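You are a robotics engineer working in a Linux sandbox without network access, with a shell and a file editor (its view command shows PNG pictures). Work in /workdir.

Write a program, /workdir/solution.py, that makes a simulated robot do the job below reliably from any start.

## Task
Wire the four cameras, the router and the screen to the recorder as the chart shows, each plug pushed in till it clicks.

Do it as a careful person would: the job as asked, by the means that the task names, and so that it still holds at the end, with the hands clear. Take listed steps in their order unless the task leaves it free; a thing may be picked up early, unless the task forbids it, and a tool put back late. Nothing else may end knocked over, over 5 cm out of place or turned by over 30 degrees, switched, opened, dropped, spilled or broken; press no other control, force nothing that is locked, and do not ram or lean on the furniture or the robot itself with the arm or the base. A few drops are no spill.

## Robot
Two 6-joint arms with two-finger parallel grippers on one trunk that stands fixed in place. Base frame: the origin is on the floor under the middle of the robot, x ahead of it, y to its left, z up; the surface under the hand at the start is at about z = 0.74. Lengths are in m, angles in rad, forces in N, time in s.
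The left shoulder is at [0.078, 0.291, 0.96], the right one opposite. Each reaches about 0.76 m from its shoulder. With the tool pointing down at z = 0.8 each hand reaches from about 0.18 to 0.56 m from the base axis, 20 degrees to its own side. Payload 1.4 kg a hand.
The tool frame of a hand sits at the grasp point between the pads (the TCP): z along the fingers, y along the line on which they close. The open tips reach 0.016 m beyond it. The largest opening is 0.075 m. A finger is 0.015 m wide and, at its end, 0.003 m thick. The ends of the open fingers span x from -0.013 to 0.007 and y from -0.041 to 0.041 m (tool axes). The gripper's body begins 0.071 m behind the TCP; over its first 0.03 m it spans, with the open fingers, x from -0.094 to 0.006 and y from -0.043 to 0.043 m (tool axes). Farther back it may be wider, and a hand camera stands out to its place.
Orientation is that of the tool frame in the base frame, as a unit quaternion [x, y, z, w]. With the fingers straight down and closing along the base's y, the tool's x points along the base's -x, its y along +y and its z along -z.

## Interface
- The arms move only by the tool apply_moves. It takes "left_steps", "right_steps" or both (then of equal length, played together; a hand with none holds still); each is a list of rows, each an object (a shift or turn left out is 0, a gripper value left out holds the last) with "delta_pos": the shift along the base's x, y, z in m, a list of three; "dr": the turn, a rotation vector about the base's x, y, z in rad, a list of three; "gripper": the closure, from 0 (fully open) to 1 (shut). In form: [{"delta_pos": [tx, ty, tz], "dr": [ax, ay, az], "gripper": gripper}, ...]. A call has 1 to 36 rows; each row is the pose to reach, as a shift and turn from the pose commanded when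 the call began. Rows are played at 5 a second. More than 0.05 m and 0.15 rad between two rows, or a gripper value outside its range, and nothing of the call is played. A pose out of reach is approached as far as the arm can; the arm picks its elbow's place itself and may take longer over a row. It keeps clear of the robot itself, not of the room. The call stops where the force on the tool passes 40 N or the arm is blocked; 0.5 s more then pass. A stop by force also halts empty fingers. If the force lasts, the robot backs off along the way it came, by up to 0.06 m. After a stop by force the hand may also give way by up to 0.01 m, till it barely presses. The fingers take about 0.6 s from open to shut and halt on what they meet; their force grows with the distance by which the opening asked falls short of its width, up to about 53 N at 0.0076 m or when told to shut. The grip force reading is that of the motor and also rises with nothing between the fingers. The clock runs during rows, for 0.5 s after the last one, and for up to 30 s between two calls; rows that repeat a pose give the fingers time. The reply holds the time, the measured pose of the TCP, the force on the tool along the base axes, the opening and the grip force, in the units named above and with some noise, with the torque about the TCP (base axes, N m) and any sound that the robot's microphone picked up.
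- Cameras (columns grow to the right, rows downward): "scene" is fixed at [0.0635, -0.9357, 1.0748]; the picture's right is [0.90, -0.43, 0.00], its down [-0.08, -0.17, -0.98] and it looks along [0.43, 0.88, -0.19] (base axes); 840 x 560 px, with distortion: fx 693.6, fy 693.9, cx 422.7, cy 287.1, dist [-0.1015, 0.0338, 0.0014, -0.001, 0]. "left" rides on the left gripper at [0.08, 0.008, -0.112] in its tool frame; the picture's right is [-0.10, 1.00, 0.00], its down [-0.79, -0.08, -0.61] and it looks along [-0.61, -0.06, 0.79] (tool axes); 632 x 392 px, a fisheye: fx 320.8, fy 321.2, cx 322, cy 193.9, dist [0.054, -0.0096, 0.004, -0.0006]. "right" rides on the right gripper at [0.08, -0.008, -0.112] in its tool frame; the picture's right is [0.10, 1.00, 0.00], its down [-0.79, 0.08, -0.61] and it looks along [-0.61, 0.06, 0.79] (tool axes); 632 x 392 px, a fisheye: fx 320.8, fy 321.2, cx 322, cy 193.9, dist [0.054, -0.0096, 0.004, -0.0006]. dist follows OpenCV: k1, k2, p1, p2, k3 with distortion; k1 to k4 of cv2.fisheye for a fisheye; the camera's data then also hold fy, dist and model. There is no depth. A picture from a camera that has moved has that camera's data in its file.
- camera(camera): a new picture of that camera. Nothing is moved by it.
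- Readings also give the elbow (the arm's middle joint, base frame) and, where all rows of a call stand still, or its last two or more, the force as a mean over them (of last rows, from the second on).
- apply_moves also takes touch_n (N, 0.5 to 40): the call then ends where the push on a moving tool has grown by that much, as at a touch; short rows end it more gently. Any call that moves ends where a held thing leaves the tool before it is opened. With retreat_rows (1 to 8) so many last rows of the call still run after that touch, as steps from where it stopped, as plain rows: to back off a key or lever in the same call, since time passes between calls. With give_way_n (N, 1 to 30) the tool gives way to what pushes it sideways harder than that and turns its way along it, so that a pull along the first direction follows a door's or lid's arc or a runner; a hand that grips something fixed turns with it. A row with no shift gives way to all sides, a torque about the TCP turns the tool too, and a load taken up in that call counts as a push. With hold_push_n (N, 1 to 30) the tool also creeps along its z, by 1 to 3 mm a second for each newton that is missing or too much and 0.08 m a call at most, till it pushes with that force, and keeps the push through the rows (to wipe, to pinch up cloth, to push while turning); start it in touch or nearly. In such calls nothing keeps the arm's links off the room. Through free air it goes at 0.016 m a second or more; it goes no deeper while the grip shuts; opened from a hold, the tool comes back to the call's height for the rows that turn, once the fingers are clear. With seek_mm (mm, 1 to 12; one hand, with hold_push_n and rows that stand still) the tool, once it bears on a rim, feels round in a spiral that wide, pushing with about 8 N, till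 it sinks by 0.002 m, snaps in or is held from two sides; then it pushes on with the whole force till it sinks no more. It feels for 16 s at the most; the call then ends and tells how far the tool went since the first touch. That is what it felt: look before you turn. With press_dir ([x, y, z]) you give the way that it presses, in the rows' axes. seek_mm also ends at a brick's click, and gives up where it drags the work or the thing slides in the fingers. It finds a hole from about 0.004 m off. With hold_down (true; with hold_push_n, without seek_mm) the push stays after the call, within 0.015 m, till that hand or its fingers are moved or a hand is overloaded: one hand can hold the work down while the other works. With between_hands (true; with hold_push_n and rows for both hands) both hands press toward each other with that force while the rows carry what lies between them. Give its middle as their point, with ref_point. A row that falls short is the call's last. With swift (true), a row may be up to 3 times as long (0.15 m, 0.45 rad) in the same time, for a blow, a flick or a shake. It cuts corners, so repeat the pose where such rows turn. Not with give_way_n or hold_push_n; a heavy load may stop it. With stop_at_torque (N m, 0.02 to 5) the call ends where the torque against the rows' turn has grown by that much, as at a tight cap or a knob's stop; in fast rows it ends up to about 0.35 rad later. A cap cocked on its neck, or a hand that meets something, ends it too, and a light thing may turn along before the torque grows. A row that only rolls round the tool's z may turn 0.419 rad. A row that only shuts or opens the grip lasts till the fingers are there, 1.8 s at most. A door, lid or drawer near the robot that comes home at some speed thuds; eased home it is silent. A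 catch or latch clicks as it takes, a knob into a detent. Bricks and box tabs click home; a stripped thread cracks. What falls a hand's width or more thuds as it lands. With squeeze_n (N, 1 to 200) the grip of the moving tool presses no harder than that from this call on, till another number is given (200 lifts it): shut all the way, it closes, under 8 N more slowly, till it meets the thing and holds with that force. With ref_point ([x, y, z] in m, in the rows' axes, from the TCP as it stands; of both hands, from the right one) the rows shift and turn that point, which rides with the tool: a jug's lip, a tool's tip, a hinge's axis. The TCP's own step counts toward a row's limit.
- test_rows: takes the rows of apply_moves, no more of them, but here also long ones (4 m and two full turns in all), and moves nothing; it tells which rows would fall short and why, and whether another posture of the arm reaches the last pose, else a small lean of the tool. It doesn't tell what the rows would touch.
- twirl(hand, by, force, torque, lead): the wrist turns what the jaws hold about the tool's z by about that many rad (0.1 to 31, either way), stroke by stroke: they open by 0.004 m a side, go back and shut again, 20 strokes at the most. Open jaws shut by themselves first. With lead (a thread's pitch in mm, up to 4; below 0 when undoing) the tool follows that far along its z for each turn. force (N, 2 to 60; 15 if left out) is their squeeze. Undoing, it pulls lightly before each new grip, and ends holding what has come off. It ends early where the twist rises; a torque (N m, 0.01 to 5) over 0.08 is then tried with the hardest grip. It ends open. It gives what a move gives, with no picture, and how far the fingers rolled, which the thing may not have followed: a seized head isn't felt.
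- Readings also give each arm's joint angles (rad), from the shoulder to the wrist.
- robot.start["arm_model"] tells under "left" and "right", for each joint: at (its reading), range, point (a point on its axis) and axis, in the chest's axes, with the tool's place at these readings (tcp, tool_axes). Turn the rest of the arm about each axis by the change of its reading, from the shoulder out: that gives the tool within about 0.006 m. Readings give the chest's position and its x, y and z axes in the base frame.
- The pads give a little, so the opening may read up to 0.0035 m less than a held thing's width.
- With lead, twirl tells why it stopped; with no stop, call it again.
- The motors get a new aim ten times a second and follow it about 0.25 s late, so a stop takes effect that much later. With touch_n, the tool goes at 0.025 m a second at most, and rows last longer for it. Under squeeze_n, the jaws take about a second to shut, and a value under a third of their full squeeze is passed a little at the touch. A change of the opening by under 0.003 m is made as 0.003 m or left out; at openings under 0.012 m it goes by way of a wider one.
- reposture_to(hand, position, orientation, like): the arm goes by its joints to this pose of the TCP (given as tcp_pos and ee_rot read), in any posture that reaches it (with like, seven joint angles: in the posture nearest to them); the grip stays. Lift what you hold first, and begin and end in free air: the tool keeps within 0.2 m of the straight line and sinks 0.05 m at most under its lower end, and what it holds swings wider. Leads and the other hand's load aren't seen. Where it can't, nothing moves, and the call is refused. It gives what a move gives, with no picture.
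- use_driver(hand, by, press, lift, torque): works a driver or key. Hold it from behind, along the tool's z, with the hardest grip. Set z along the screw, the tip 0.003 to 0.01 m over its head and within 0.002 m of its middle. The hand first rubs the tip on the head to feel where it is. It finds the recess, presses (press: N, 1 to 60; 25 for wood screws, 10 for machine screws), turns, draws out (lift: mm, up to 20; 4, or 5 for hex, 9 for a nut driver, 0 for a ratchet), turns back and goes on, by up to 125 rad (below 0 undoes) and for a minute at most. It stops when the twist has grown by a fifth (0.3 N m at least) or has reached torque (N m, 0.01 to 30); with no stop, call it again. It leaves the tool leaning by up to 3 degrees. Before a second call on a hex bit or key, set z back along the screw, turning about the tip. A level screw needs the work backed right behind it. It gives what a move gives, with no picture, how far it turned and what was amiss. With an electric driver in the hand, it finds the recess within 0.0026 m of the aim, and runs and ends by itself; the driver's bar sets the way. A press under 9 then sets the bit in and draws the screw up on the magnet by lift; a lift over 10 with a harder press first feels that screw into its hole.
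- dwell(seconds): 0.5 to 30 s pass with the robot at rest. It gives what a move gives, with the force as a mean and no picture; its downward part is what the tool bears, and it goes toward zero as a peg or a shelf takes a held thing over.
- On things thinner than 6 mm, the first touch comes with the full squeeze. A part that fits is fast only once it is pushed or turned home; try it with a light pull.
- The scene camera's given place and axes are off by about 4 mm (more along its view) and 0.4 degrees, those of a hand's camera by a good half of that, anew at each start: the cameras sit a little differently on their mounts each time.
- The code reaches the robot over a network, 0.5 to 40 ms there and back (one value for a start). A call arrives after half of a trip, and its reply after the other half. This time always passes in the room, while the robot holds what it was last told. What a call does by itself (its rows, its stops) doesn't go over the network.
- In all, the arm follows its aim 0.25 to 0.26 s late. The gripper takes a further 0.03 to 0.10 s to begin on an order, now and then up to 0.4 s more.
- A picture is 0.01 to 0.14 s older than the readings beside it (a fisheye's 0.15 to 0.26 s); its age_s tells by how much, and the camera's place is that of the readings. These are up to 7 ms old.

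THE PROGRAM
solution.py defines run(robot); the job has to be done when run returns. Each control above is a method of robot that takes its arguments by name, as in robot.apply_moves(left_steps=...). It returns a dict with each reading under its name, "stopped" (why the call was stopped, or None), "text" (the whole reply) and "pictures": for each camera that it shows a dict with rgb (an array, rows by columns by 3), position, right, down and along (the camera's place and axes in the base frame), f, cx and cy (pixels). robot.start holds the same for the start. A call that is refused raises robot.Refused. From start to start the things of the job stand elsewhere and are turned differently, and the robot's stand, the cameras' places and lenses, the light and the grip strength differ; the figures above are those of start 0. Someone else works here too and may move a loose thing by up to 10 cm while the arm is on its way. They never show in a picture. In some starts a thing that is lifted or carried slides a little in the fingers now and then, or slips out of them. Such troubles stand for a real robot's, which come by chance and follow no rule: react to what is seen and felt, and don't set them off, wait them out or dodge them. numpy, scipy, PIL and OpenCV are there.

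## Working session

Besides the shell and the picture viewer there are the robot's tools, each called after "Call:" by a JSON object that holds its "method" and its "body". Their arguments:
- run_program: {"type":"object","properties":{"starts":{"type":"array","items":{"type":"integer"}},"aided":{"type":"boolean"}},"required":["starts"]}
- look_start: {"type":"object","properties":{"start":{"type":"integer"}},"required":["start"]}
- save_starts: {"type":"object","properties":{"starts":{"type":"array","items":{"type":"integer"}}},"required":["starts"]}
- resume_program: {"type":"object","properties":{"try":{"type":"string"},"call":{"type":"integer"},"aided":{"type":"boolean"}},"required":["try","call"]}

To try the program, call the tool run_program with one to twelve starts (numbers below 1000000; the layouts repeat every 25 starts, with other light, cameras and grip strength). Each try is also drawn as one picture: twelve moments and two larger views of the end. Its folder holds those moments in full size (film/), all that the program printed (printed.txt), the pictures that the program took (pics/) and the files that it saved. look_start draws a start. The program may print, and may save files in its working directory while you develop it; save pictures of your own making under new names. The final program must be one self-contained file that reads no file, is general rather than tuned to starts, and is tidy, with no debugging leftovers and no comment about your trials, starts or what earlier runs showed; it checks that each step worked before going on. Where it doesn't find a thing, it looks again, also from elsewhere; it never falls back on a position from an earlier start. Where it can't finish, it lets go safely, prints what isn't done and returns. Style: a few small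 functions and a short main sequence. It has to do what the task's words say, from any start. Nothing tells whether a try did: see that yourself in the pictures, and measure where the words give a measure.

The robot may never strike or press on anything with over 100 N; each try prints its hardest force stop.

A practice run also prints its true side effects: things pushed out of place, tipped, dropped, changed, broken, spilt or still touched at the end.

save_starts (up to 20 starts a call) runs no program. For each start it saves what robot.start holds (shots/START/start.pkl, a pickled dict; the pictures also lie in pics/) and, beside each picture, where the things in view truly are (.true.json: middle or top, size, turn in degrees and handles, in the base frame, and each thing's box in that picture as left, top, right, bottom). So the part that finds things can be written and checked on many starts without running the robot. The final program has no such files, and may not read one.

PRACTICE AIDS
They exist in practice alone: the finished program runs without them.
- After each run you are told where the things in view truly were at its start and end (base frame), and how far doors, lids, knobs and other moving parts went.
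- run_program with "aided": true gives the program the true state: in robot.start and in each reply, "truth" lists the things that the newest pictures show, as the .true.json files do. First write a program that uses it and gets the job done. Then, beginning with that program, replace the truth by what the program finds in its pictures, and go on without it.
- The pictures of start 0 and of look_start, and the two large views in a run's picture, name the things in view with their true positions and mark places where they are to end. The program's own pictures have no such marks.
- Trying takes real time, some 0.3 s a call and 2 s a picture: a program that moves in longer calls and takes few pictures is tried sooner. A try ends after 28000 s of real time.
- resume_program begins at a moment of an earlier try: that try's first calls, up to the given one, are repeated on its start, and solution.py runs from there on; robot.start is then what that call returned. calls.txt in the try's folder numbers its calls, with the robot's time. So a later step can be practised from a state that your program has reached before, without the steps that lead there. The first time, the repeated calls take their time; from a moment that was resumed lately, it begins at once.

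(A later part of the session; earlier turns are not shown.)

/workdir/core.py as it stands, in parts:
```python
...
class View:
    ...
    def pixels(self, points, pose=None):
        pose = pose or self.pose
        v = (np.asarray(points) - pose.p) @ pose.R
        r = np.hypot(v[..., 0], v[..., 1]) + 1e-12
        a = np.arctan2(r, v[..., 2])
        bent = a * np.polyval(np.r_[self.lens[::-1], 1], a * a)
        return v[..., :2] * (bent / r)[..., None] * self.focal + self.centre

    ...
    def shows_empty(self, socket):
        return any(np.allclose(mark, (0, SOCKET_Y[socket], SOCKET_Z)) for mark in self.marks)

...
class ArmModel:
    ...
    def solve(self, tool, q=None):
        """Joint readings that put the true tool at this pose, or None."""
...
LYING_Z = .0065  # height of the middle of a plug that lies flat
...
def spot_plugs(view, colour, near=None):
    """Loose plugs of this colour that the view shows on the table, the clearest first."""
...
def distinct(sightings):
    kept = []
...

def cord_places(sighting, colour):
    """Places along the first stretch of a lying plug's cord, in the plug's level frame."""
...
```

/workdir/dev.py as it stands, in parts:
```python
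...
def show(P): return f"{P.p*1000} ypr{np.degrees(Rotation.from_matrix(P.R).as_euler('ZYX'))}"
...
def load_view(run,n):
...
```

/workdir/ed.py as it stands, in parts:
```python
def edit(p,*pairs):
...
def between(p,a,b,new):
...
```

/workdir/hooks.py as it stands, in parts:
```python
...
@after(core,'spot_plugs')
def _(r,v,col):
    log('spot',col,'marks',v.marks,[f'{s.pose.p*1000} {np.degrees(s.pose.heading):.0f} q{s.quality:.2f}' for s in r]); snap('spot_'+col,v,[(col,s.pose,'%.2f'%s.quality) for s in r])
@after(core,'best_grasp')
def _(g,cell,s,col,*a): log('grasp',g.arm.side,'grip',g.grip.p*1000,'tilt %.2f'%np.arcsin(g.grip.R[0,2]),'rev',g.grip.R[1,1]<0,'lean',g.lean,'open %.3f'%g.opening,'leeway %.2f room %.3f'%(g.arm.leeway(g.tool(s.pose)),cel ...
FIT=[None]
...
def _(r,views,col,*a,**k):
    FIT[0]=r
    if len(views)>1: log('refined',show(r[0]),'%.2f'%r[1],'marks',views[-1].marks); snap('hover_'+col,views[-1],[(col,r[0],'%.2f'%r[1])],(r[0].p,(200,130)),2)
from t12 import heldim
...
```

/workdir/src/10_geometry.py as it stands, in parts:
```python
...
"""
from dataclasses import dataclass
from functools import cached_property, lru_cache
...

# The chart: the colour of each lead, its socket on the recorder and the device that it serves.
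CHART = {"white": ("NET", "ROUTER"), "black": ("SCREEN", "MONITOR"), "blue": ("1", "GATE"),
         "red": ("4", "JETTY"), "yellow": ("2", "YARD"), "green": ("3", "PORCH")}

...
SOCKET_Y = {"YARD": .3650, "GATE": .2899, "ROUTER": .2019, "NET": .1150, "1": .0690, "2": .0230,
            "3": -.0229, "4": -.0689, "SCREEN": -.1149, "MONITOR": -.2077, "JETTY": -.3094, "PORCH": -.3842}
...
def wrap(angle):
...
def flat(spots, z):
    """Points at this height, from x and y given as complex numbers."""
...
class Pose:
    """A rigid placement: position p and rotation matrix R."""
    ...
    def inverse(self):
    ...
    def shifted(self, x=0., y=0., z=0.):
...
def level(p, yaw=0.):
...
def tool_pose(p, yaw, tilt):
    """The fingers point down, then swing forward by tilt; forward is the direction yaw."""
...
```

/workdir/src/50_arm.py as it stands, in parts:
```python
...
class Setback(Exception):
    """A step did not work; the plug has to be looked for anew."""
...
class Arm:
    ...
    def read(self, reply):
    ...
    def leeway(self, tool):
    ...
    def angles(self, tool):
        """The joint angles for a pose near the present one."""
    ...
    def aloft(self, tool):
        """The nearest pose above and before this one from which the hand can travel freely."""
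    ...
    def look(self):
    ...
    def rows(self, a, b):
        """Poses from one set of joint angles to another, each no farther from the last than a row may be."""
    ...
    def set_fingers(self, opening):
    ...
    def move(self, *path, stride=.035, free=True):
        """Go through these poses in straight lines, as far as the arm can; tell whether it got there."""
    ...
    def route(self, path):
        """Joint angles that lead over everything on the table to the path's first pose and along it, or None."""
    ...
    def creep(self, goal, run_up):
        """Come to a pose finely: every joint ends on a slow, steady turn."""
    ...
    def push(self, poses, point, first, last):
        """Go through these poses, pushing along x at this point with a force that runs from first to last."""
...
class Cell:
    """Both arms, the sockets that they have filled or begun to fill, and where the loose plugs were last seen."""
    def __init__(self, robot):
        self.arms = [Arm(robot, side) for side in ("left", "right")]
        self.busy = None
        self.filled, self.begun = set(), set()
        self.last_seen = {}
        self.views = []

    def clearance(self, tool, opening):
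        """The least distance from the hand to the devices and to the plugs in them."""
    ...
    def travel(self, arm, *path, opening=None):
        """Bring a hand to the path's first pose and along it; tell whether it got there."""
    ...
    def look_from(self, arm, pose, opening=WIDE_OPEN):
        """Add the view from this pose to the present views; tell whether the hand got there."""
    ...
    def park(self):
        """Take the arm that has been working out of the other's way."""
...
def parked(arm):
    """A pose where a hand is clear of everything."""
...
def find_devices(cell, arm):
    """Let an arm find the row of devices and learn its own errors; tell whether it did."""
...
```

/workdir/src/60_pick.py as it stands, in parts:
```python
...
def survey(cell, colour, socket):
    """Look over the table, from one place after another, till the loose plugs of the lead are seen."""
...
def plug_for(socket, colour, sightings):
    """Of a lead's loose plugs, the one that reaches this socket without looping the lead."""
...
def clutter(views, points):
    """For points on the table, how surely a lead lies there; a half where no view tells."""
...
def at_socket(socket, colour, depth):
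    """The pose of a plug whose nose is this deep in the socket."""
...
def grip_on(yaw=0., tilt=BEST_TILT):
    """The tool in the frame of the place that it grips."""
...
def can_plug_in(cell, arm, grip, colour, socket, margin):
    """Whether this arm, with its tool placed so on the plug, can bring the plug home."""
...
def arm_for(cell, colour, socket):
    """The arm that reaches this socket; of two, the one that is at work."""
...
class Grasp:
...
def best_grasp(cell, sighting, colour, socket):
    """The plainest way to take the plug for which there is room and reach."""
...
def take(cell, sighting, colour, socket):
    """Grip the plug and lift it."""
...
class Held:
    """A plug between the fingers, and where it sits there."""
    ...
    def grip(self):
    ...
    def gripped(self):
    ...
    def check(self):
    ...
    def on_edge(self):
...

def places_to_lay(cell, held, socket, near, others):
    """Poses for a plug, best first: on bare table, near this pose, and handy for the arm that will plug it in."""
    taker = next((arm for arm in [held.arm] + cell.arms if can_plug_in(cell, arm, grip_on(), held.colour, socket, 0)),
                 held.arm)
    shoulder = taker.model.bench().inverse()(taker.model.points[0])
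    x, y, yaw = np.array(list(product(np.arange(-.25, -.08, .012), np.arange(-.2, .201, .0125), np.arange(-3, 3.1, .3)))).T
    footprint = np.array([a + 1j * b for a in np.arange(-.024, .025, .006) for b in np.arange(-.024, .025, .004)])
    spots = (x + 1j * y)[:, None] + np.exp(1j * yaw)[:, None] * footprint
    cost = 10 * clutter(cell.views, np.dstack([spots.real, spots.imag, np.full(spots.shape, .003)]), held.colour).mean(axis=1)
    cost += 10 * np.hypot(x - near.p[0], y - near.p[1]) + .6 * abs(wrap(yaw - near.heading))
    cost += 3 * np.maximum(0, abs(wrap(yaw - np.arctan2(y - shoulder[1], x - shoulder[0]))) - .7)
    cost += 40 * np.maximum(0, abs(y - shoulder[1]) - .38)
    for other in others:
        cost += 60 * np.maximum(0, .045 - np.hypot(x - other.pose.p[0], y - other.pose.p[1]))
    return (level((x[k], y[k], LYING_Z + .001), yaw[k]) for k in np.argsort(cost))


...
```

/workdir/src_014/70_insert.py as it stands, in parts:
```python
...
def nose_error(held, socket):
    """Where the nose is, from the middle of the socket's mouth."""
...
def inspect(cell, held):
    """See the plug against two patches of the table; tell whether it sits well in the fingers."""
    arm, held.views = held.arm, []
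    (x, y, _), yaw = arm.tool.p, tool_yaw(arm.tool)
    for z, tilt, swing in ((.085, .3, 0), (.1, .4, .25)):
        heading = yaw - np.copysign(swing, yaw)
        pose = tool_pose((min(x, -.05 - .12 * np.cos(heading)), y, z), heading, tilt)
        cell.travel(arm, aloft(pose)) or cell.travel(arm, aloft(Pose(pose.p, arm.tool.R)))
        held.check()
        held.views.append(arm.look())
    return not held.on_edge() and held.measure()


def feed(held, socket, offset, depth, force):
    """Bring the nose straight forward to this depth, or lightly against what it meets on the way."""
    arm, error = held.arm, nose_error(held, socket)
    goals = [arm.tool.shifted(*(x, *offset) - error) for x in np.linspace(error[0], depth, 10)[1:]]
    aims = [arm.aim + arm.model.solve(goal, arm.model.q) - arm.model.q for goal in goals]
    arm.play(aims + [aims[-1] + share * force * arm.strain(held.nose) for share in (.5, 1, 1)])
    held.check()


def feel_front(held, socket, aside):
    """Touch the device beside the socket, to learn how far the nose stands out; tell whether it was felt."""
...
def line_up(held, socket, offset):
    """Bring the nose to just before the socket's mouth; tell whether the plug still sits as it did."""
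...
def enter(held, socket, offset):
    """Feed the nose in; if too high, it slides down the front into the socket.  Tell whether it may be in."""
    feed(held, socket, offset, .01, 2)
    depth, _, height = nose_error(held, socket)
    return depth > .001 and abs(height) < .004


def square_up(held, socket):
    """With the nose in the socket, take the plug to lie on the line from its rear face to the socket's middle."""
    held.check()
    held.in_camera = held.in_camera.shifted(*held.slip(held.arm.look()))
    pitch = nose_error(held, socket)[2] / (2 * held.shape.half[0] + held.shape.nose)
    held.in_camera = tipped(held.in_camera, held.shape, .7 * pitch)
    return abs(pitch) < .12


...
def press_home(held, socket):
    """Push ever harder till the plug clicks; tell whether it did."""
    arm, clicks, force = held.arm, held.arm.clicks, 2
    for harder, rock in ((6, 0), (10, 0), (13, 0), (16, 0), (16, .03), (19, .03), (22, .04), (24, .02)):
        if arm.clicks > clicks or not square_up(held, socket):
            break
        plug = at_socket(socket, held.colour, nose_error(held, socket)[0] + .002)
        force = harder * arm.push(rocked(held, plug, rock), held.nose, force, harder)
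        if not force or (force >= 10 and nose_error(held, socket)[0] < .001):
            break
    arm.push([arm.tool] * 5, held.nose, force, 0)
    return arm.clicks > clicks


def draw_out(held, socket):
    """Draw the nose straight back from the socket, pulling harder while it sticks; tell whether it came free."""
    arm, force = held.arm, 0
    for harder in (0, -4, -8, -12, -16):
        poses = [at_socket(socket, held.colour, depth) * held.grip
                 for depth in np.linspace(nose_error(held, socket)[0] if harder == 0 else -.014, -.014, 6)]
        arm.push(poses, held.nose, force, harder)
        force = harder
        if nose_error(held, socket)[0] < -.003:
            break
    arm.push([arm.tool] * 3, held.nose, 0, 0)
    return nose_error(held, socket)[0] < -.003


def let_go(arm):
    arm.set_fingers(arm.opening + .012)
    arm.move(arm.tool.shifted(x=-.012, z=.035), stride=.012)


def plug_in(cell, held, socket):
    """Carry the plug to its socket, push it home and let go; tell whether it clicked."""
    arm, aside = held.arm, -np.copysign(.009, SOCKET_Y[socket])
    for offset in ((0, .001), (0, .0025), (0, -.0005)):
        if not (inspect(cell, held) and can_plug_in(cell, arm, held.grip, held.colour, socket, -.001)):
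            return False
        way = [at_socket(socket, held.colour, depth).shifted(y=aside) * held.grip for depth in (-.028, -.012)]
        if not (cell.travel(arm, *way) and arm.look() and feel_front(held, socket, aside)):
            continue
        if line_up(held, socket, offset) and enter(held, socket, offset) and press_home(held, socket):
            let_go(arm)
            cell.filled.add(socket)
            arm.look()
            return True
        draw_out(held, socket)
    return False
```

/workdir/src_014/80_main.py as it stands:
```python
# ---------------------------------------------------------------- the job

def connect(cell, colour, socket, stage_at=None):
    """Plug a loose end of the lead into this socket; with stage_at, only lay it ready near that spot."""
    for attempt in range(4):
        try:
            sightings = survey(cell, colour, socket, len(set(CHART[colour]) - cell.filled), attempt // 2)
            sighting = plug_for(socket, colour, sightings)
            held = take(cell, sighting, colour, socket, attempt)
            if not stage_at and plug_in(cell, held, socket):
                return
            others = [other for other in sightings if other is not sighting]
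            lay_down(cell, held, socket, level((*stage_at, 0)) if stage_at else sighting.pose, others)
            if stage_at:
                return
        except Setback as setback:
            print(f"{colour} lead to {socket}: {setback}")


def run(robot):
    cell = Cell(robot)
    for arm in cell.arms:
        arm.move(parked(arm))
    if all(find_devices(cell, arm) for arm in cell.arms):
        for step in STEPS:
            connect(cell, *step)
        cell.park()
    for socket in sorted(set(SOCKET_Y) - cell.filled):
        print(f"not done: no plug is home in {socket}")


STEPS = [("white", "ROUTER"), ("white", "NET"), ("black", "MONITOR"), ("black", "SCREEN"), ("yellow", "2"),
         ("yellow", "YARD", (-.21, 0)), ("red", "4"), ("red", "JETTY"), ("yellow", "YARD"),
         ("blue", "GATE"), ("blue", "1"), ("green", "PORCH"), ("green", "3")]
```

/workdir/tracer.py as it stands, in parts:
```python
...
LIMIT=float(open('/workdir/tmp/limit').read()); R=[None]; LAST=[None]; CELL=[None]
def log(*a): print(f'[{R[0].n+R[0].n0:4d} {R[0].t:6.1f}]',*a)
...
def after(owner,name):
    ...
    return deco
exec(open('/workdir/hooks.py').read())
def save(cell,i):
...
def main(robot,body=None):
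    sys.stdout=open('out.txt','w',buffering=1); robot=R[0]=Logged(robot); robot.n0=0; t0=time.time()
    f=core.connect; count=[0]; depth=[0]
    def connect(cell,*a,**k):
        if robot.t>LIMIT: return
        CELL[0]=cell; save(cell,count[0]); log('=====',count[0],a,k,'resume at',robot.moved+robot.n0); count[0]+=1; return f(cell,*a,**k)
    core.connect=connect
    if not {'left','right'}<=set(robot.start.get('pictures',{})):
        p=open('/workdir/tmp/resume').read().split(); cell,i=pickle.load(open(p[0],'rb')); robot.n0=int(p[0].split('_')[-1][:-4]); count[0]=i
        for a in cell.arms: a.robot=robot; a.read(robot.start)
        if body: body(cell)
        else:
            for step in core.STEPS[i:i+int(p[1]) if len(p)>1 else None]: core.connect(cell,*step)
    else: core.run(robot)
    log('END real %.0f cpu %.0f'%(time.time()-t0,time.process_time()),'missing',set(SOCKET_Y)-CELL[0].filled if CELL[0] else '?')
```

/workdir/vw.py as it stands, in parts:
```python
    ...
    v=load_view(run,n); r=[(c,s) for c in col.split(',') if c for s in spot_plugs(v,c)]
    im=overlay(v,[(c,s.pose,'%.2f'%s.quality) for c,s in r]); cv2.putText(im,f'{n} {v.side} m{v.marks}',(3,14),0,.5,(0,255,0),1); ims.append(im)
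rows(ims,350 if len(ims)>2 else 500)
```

```bash
cd /workdir && python3 - <<'E'
from ed import *
f='src/60_pick.py'
between(f,'def places_to_lay',None,'''def places_to_lay(cell, held, taker):
    """Poses for a plug, best first: on bare table, near where it lay, and handy for the arm that takes it next."""
    was, bench = held.taken_from, taker.model.bench()
    shoulder = complex(*bench.inverse()(taker.model.points[0])[:2])
    x, y, yaw = np.array(list(product(np.arange(-.25, -.075, .012), np.arange(-.25, .251, .0125), np.arange(-3, 3.1, .3)))).T
    place = x + 1j * y
    footprint = np.array([a + 1j * b for a in np.arange(-.024, .025, .006) for b in np.arange(-.024, .025, .004)])
    spots = flat(place[:, None] + np.outer(np.exp(1j * yaw), footprint), .003)
    along, across, _ = np.moveaxis(was.inverse()(spots), 2, 0)
    vacated = (abs(along + .03) < .06) & (abs(across) < .015)
    cost = 10 * (clutter(cell.views, spots) * ~vacated).mean(axis=1)
    cost += 10 * abs(place - complex(*was.p[:2]) - (.02 + .04j * taker.sign) * (not held.direct))
    cost += .6 * abs(wrap(yaw - was.heading)) + 3 * np.maximum(0, abs(wrap(yaw - np.angle(place - shoulder))) - .5)
    cost += 40 * np.maximum(0, abs(y - shoulder.imag) - .31) + 40 * np.maximum(0, .35 - bench.p[0] - x)
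    return (level((x[k], y[k], LYING_Z + .001), yaw[k]) for k in np.argsort(cost))


def let_go(arm):
    arm.set_fingers(arm.opening + .012)
    arm.move(arm.tool.shifted(z=.035), stride=.012)


def lay_down(cell, held, socket):
    """Lay the plug down where it can be taken better; one that was gripped on edge is rolled flat."""
    arm, barred = held.arm, Counter()
    places = places_to_lay(cell, held, arm_for(cell, held.colour, socket))
    for plug, roll in product(places, (.9, -.9) if held.on_edge() else (0,)):
        barred[plug.heading, roll] += 1
        if barred[plug.heading, roll] > 30:
            continue
        tool = Grasp(arm, held.grip, arm.opening + .012, roll).tool(plug)
        behind = tool.shifted(*plug.R @ (-.04, 0, .025))
        if min(cell.clearance(pose, .03) for pose in (behind, tool)) > .01 and arm.leeway(tool) > .1 \\
                and arm.route((behind, tool)):
            if not (cell.travel(arm, behind, tool.shifted(z=.015)) and arm.move(tool, stride=.006, free=False)):
                break
            cell.last_seen[held.colour] = plug.p[:2]
            return let_go(arm)
    raise Setback("the plug could not be laid where it should")


''')
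f='src/70_insert.py'
edit(f,('cell.travel(arm, aloft(pose)) or cell.travel(arm, aloft(Pose(pose.p, arm.tool.R)))','''if not cell.travel(arm, arm.aloft(pose)):
            cell.travel(arm, arm.aloft(Pose(pose.p, arm.tool.R)))'''),
('arm.aim + arm.model.solve(goal, arm.model.q) - arm.model.q','arm.aim + arm.angles(goal) - arm.model.q'),
('return depth > .001 and abs(height) < .004','return depth > .001 and -.004 < height < .006'),
('abs(pitch) < .12','abs(pitch) < .15'),
('''    return arm.clicks > clicks

''','''    return arm.clicks > clicks and nose_error(held, socket)[0] > .005

'''))
between(f,'def draw_out',None,'''def draw_out(held, socket):
    """Draw the nose straight back from the socket, pulling harder while it sticks."""
    arm, force = held.arm, 0
    for harder in (0, -4, -8, -12, -16):
        poses = [at_socket(socket, held.colour, depth) * held.grip
                 for depth in np.linspace(nose_error(held, socket)[0] if harder == 0 else -.014, -.014, 6)]
        arm.push(poses, held.nose, force, harder)
        force = harder
        if nose_error(held, socket)[0] < -.003:
            break
    arm.push([arm.tool] * 3, held.nose, 0, 0)
    held.check()
    if nose_error(held, socket)[0] > -.003:
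        raise Setback("the plug sticks in the socket")


def leave_home(cell, arm, socket):
    """Let go of a plug that has clicked, and see that it stays."""
    let_go(arm)
    cell.begun.discard(socket)
    if arm.look().shows_empty(socket):
        raise Setback("the plug came out again")
    cell.filled.add(socket)


def plug_in(cell, held, socket):
    """Carry the plug to its socket, push it home and let go; tell whether it clicked."""
    arm, aside = held.arm, -np.copysign(.009, SOCKET_Y[socket])
    for offset in ((0, .001), (0, .0025), (0, -.0005)):
        if not (inspect(cell, held) and can_plug_in(cell, arm, held.grip, held.colour, socket, -.001)):
            return False
        way = [at_socket(socket, held.colour, depth).shifted(y=aside) * held.grip for depth in (-.028, -.012)]
        if not cell.travel(arm, *way):
            continue
        arm.look()
        if feel_front(held, socket, aside) and line_up(held, socket, offset):
            cell.begun.add(socket)
            if enter(held, socket, offset) and press_home(held, socket):
                leave_home(cell, arm, socket)
                return True
        draw_out(held, socket)
        cell.begun.discard(socket)
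    return False


def finish_begun(cell, colour, socket):
    """Grip a plug that may have been left standing in its socket, and push it home or else start afresh."""
    grasp = Grasp(arm_for(cell, colour, socket), grip_on(), .034)
    arm, plug = grasp.arm, at_socket(socket, colour, .007)
    if not cell.travel(arm, grasp.tool(plug, .025), opening=grasp.opening):
        raise Setback("the way to the socket is barred")
    arm.look()
    arm.creep(grasp.tool(plug, -.001), (0, 0, .01))
    arm.set_fingers(0)
    held = Held(arm, colour, grasp.grip.inverse(), plug.shifted(x=-.12), True)
    if not held.gripped():
        cell.begun.discard(socket)
        raise Setback("the plug has fallen from the socket")
    if press_home(held, socket):
        return leave_home(cell, arm, socket)
    draw_out(held, socket)
    cell.begun.discard(socket)
    if not plug_in(cell, held, socket):
        lay_down(cell, held, socket)


''')
open('src/80_main.py','w').write('''# ---------------------------------------------------------------- the job

def release(cell):
    """After a setback, lower and let go whatever is between the fingers."""
    arm = cell.busy
    if arm and arm.squeeze > 15:
        low = Pose((*arm.tool.p[:2], .04), arm.tool.R)
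        if arm.opening > .001 and arm.tool.p[2] > .07 and cell.clearance(low, .03) > .005:
            arm.move(low, stride=.015)
        let_go(arm)


def connect(cell, colour, socket):
    """Plug a loose end of the lead into this socket, laying it down and taking it anew where need be."""
    laid = False
    for _ in range(7):
        try:
            if socket in cell.begun:
                finish_begun(cell, colour, socket)
            if socket in cell.filled:
                return
            sightings = survey(cell, colour, socket)
            if laid:
                sightings = [min(sightings, key=lambda s: np.linalg.norm(s.pose.p[:2] - cell.last_seen[colour]))]
            sighting = plug_for(socket, colour, sightings)
            cell.last_seen[colour] = sighting.pose.p[:2]
            held = take(cell, sighting, colour, socket)
            if held.direct and held.gripped() and plug_in(cell, held, socket):
                return
            lay_down(cell, held, socket)
            laid = True
        except Setback as setback:
            print(f"{colour} lead to {socket}: {setback}")
            cell.setbacks[socket] += 1
            release(cell)


def leads_in_order(cell):
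    """The leads nearest to the devices come first, before others hang over them."""
    nearest = {}
    for colour in CHART:
        plugs = [s.pose.p[:2] for s in distinct([s for view in cell.views for s in spot_plugs(view, colour)])[:2]]
        nearest[colour] = max((x for x, _ in plugs), default=-.15)
        if plugs:
            cell.last_seen[colour] = plugs[0]
    return sorted(CHART, key=nearest.get, reverse=True)


def empty_sockets(cell):
    """Look along the row of devices for sockets that hold no plug."""
    cell.views = []
    for y in (.3, .18, .06, -.06, -.18, -.3):
        cell.look_from(cell.arms[y < 0], tool_pose((-.13, y, .13), 0, .5))
    return {socket for socket in SOCKET_Y if sum(view.shows_empty(socket) for view in cell.views) > 1}


def run(robot):
    cell = Cell(robot)
    for arm in cell.arms:
        arm.move(parked(arm))
    if all(find_devices(cell, arm) for arm in cell.arms):
        leads = leads_in_order(cell)
        for _ in range(3):
            for colour in leads:
                for socket in CHART[colour]:
                    connect(cell, colour, socket)
            cell.filled -= empty_sockets(cell)
            if len(cell.filled) == len(SOCKET_Y):
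                break
        cell.park()
    for socket in sorted(set(SOCKET_Y) - cell.filled):
        print(f"not done: no plug is home in {socket}")
''')
edit('src/10_geometry.py',('from dataclasses','from collections import Counter\nfrom dataclasses'),
('''its socket on the recorder and the device that it serves.
CHART = {"white": ("NET", "ROUTER"), "black": ("SCREEN", "MONITOR"), "blue": ("1", "GATE"),
         "red": ("4", "JETTY"), "yellow": ("2", "YARD"), "green": ("3", "PORCH")}''','''and the two sockets that it joins.  MONITOR is the screen's own socket.
CHART = {"white": ("ROUTER", "NET"), "black": ("MONITOR", "SCREEN"), "blue": ("GATE", "1"),
         "red": ("4", "JETTY"), "yellow": ("2", "YARD"), "green": ("PORCH", "3")}'''))
edit('src/50_arm.py',('''        self.last_seen = {}
''','''        self.setbacks = Counter()
        self.last_seen = {}
'''))
# dev hooks
s=open('hooks.py').read()
s=s.replace("def _(r,v,col):","def _(r,v,col,near=None):").replace("'marks',v.marks","'marks',len(v.marks)").replace("views[-1].marks)","len(views[-1].marks))")
s=s.replace("""log('grasp',g.arm.side,'grip',g.grip.p*1000,'tilt %.2f'%np.arcsin(g.grip.R[0,2]),'rev',g.grip.R[1,1]<0,'lean',g.lean,'open %.3f'%g.opening,""","""log('grasp',g.arm.side[0],f'at {(s.pose.p[:2]*1000).round()} {np.degrees(s.pose.heading):.0f} q{s.quality:.2f}','D' if g.direct else 'IND','%.0f'%(g.place.p[0]*1000),'t%.2f'%np.arcsin(g.grip.R[0,2]),'rev'*int(g.grip.R[1,1]<0),f'l{g.lean} w{g.twist} o{g.opening*1000:.0f}',""").replace("g.tool(s.pose)","g.tool(s.lying)")
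s+='''@after(core,'leads_in_order')
def _(r,cell): log('order',r); cell.order=r
@after(core,'empty_sockets')
def _(r,cell): log('empty',r,{s:n for s in SOCKET_Y for n in [sum(v.shows_empty(s) for v in cell.views)] if n})
@after(core.Cell,'travel')
def _(r,cell,arm,*p,**k):
    if not r: log('travel failed',arm.side,show(p[-1]))
'''
open('hooks.py','w').write(s)
edit('tracer.py',("if robot.t>LIMIT: return","if robot.t>LIMIT or a[1] in cell.filled: return"),
("for step in core.STEPS[i:i+int(p[1]) if len(p)>1 else None]: core.connect(cell,*step)","for step in [(c,s) for c in cell.order for s in CHART[c]][i:i+int(p[1]) if len(p)>1 else None]: core.connect(cell,*step)"))
edit('vw.py',('m{v.marks}',''))
E
sh build.sh; cat > t16.py <<'E'
from dev import *
from dbg import rows
cell=pickle.load(open('runs/014_start4/state_16.pkl','rb'))[0]; cell.views=[]; cell.setbacks=Counter()
v=load_view('014_start4',243); ims=[]
for c in ('red','yellow','blue','green'):
  for so in CHART[c]:
   for sb in (0,2):
    cell.setbacks[so]=sb
    S=spot_plugs(v,c); s=plug_for(so,c,S); t=time.time(); g=best_grasp(cell,s,c,so)
    print(c,so,show(s.pose),g.arm.side,show(g.place),'tilt %.2f'%np.arcsin(g.grip.R[0,2]),g.grip.R[1,1]<0,g.lean,g.twist,'%.3f'%g.opening,g.direct,'%.1fs'%(time.time()-t),len(g.arm.route([g.tool(s.lying,.06),g.tool(s.lying,.025)])))
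cell.views=[v]; t=time.time(); h=Held(g.arm,'green',g.grip.inverse(),s.lying,False); print(show(next(places_to_lay(cell,h,g.arm))),time.time()-t)
for n in (243,224):
  v=load_view('014_start4',n); im=v.rgb[:,:,::-1].copy()
  for c in CHART:
    for s in spot_plugs(v,c):
        for p in cord_places(s,c): cv2.line(im,*map(tuple,v.pixels((s.lying*p)([(0,-.006,0),(0,.006,0)])).round().astype(int)),(255,0,255))
  ims.append(im[::-1,::-1].copy())
rows(ims,500)
E
python3 t16.py
```

```text
red 4 [-104.4   66.4    6.3] ypr[-58.7  -0.7   2.2] right [-4.  0.  0.] ypr[0. 0. 0.] tilt 0.76 False 0 0.15 0.036 True 0.8s 20
red 4 [-104.4   66.4    6.3] ypr[-58.7  -0.7   2.2] left [-37.7   2.7  -3. ] ypr[-12.8   0.    0. ] tilt 0.20 False 0 0 0.022 False 0.9s 16
red JETTY [-174.3   47.4    6.2] ypr[-90.6  -0.5   9. ] left [0. 0. 0.] ypr[0. 0. 0.] tilt 0.20 False 0 0 0.034 False 0.5s 17
red JETTY [-174.3   47.4    6.2] ypr[-90.6  -0.5   9. ] left [-37.8   1.9  -3. ] ypr[-9.2  0.   0. ] tilt 0.20 False 0 0 0.022 False 0.3s 16
yellow 2 [-201.9   99.8    6.3] ypr[48.3  0.6 -2.3] right [0. 0. 0.] ypr[0. 0. 0.] tilt 0.76 False 0 0.15 0.026 True 1.0s 16
yellow 2 [-201.9   99.8    6.3] ypr[48.3  0.6 -2.3] right [-37.9  -1.2  -3. ] ypr[5.6 0.  0. ] tilt 0.20 False 0 0 0.022 False 0.6s 15
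yellow YARD [-201.9   99.8    6.3] ypr[48.3  0.6 -2.3] left [0. 0. 0.] ypr[0. 0. 0.] tilt 0.76 False 0.15 0 0.024 True 0.9s 21
yellow YARD [-201.9   99.8    6.3] ypr[48.3  0.6 -2.3] right [-37.9  -1.2  -3. ] ypr[5.6 0.  0. ] tilt 0.20 False 0 0 0.022 False 0.7s 15
blue GATE [-218.9  108.5    6.4] ypr[-118.8   -0.2   -3.5] left [0. 0. 0.] ypr[0. 0. 0.] tilt 0.76 False 0 0 0.024 True 0.6s 15
blue GATE [-218.9  108.5    6.4] ypr[-118.8   -0.2   -3.5] left [-38.    0.8  -3. ] ypr[-3.9  0.   0. ] tilt 0.20 False 0 0 0.022 False 0.4s 14
blue 1 [-244.8  125.1    6.5] ypr[-118.    -0.2    0.5] left [0. 0. 0.] ypr[0. 0. 0.] tilt 0.76 False 0 0 0.024 True 0.5s 15
blue 1 [-244.8  125.1    6.5] ypr[-118.    -0.2    0.5] left [-38.    0.3  -3. ] ypr[-1.5  0.   0. ] tilt 0.20 False 0 0 0.022 False 0.6s 14
green PORCH [-216.9  -54.5    6.4] ypr[103.9  -0.5  -0.7] right [0. 0. 0.] ypr[0. 0. 0.] tilt 0.76 False 0 0 0.024 True 0.3s 16
green PORCH [-216.9  -54.5    6.4] ypr[103.9  -0.5  -0.7] right [-38.   -0.4  -3. ] ypr[1.9 0.  0. ] tilt 0.20 False 0 0 0.022 False 0.3s 14
green 3 [-245.4  -55.7    6.5] ypr[102.3   0.4   1.4] right [0. 0. 0.] ypr[0. 0. 0.] tilt 0.76 False 0 0 0.028 True 0.6s 15
green 3 [-245.4  -55.7    6.5] ypr[102.3   0.4   1.4] right [-50.   -0.9  -3. ] ypr[1.9 0.  0. ] tilt 0.20 False 0 0 0.022 False 0.4s 14
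[-130.   -87.5    7.5] ypr[51.6  0.   0. ] 0.6457624435424805
```

View /workdir/tmp/a.png

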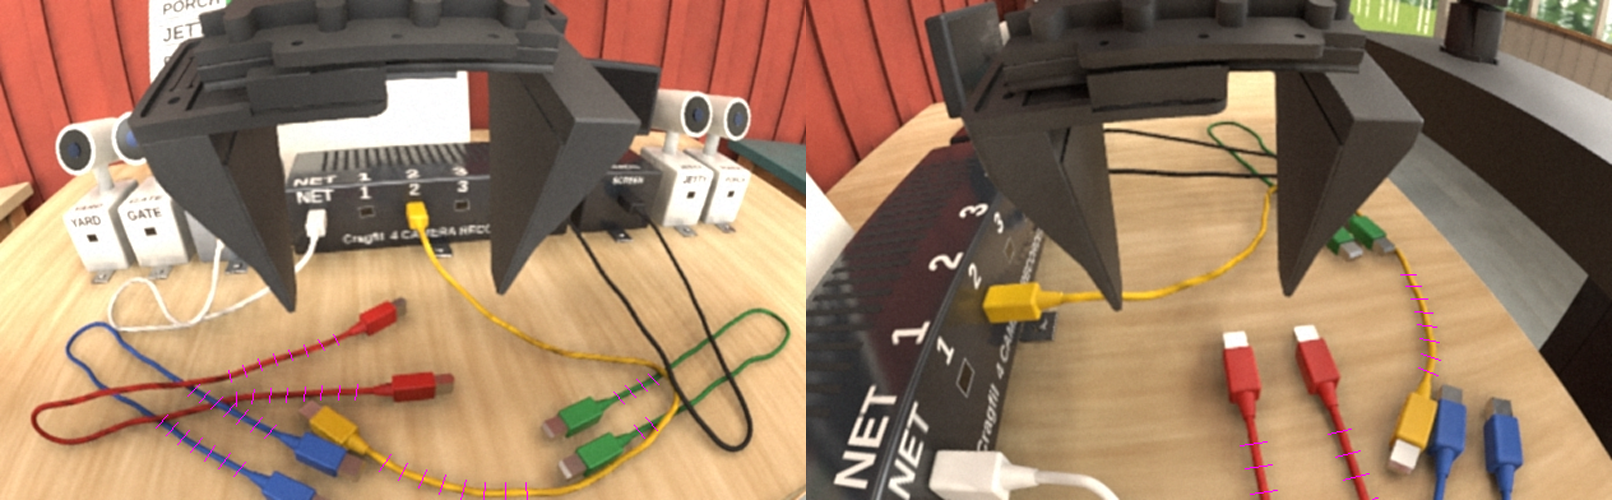

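```bash
cd /workdir && echo 1200 > tmp/limit && cat solution.py && python3 -m pyflakes core.py 2>&1 | head; df -h . | tail -1
```

```text
import sys; sys.path.insert(0,'/workdir')
import tracer
def run(robot): tracer.main(robot)
python3.13: No module named pyflakes
/dev/vda        252G  3.6G   78G   5% /
```

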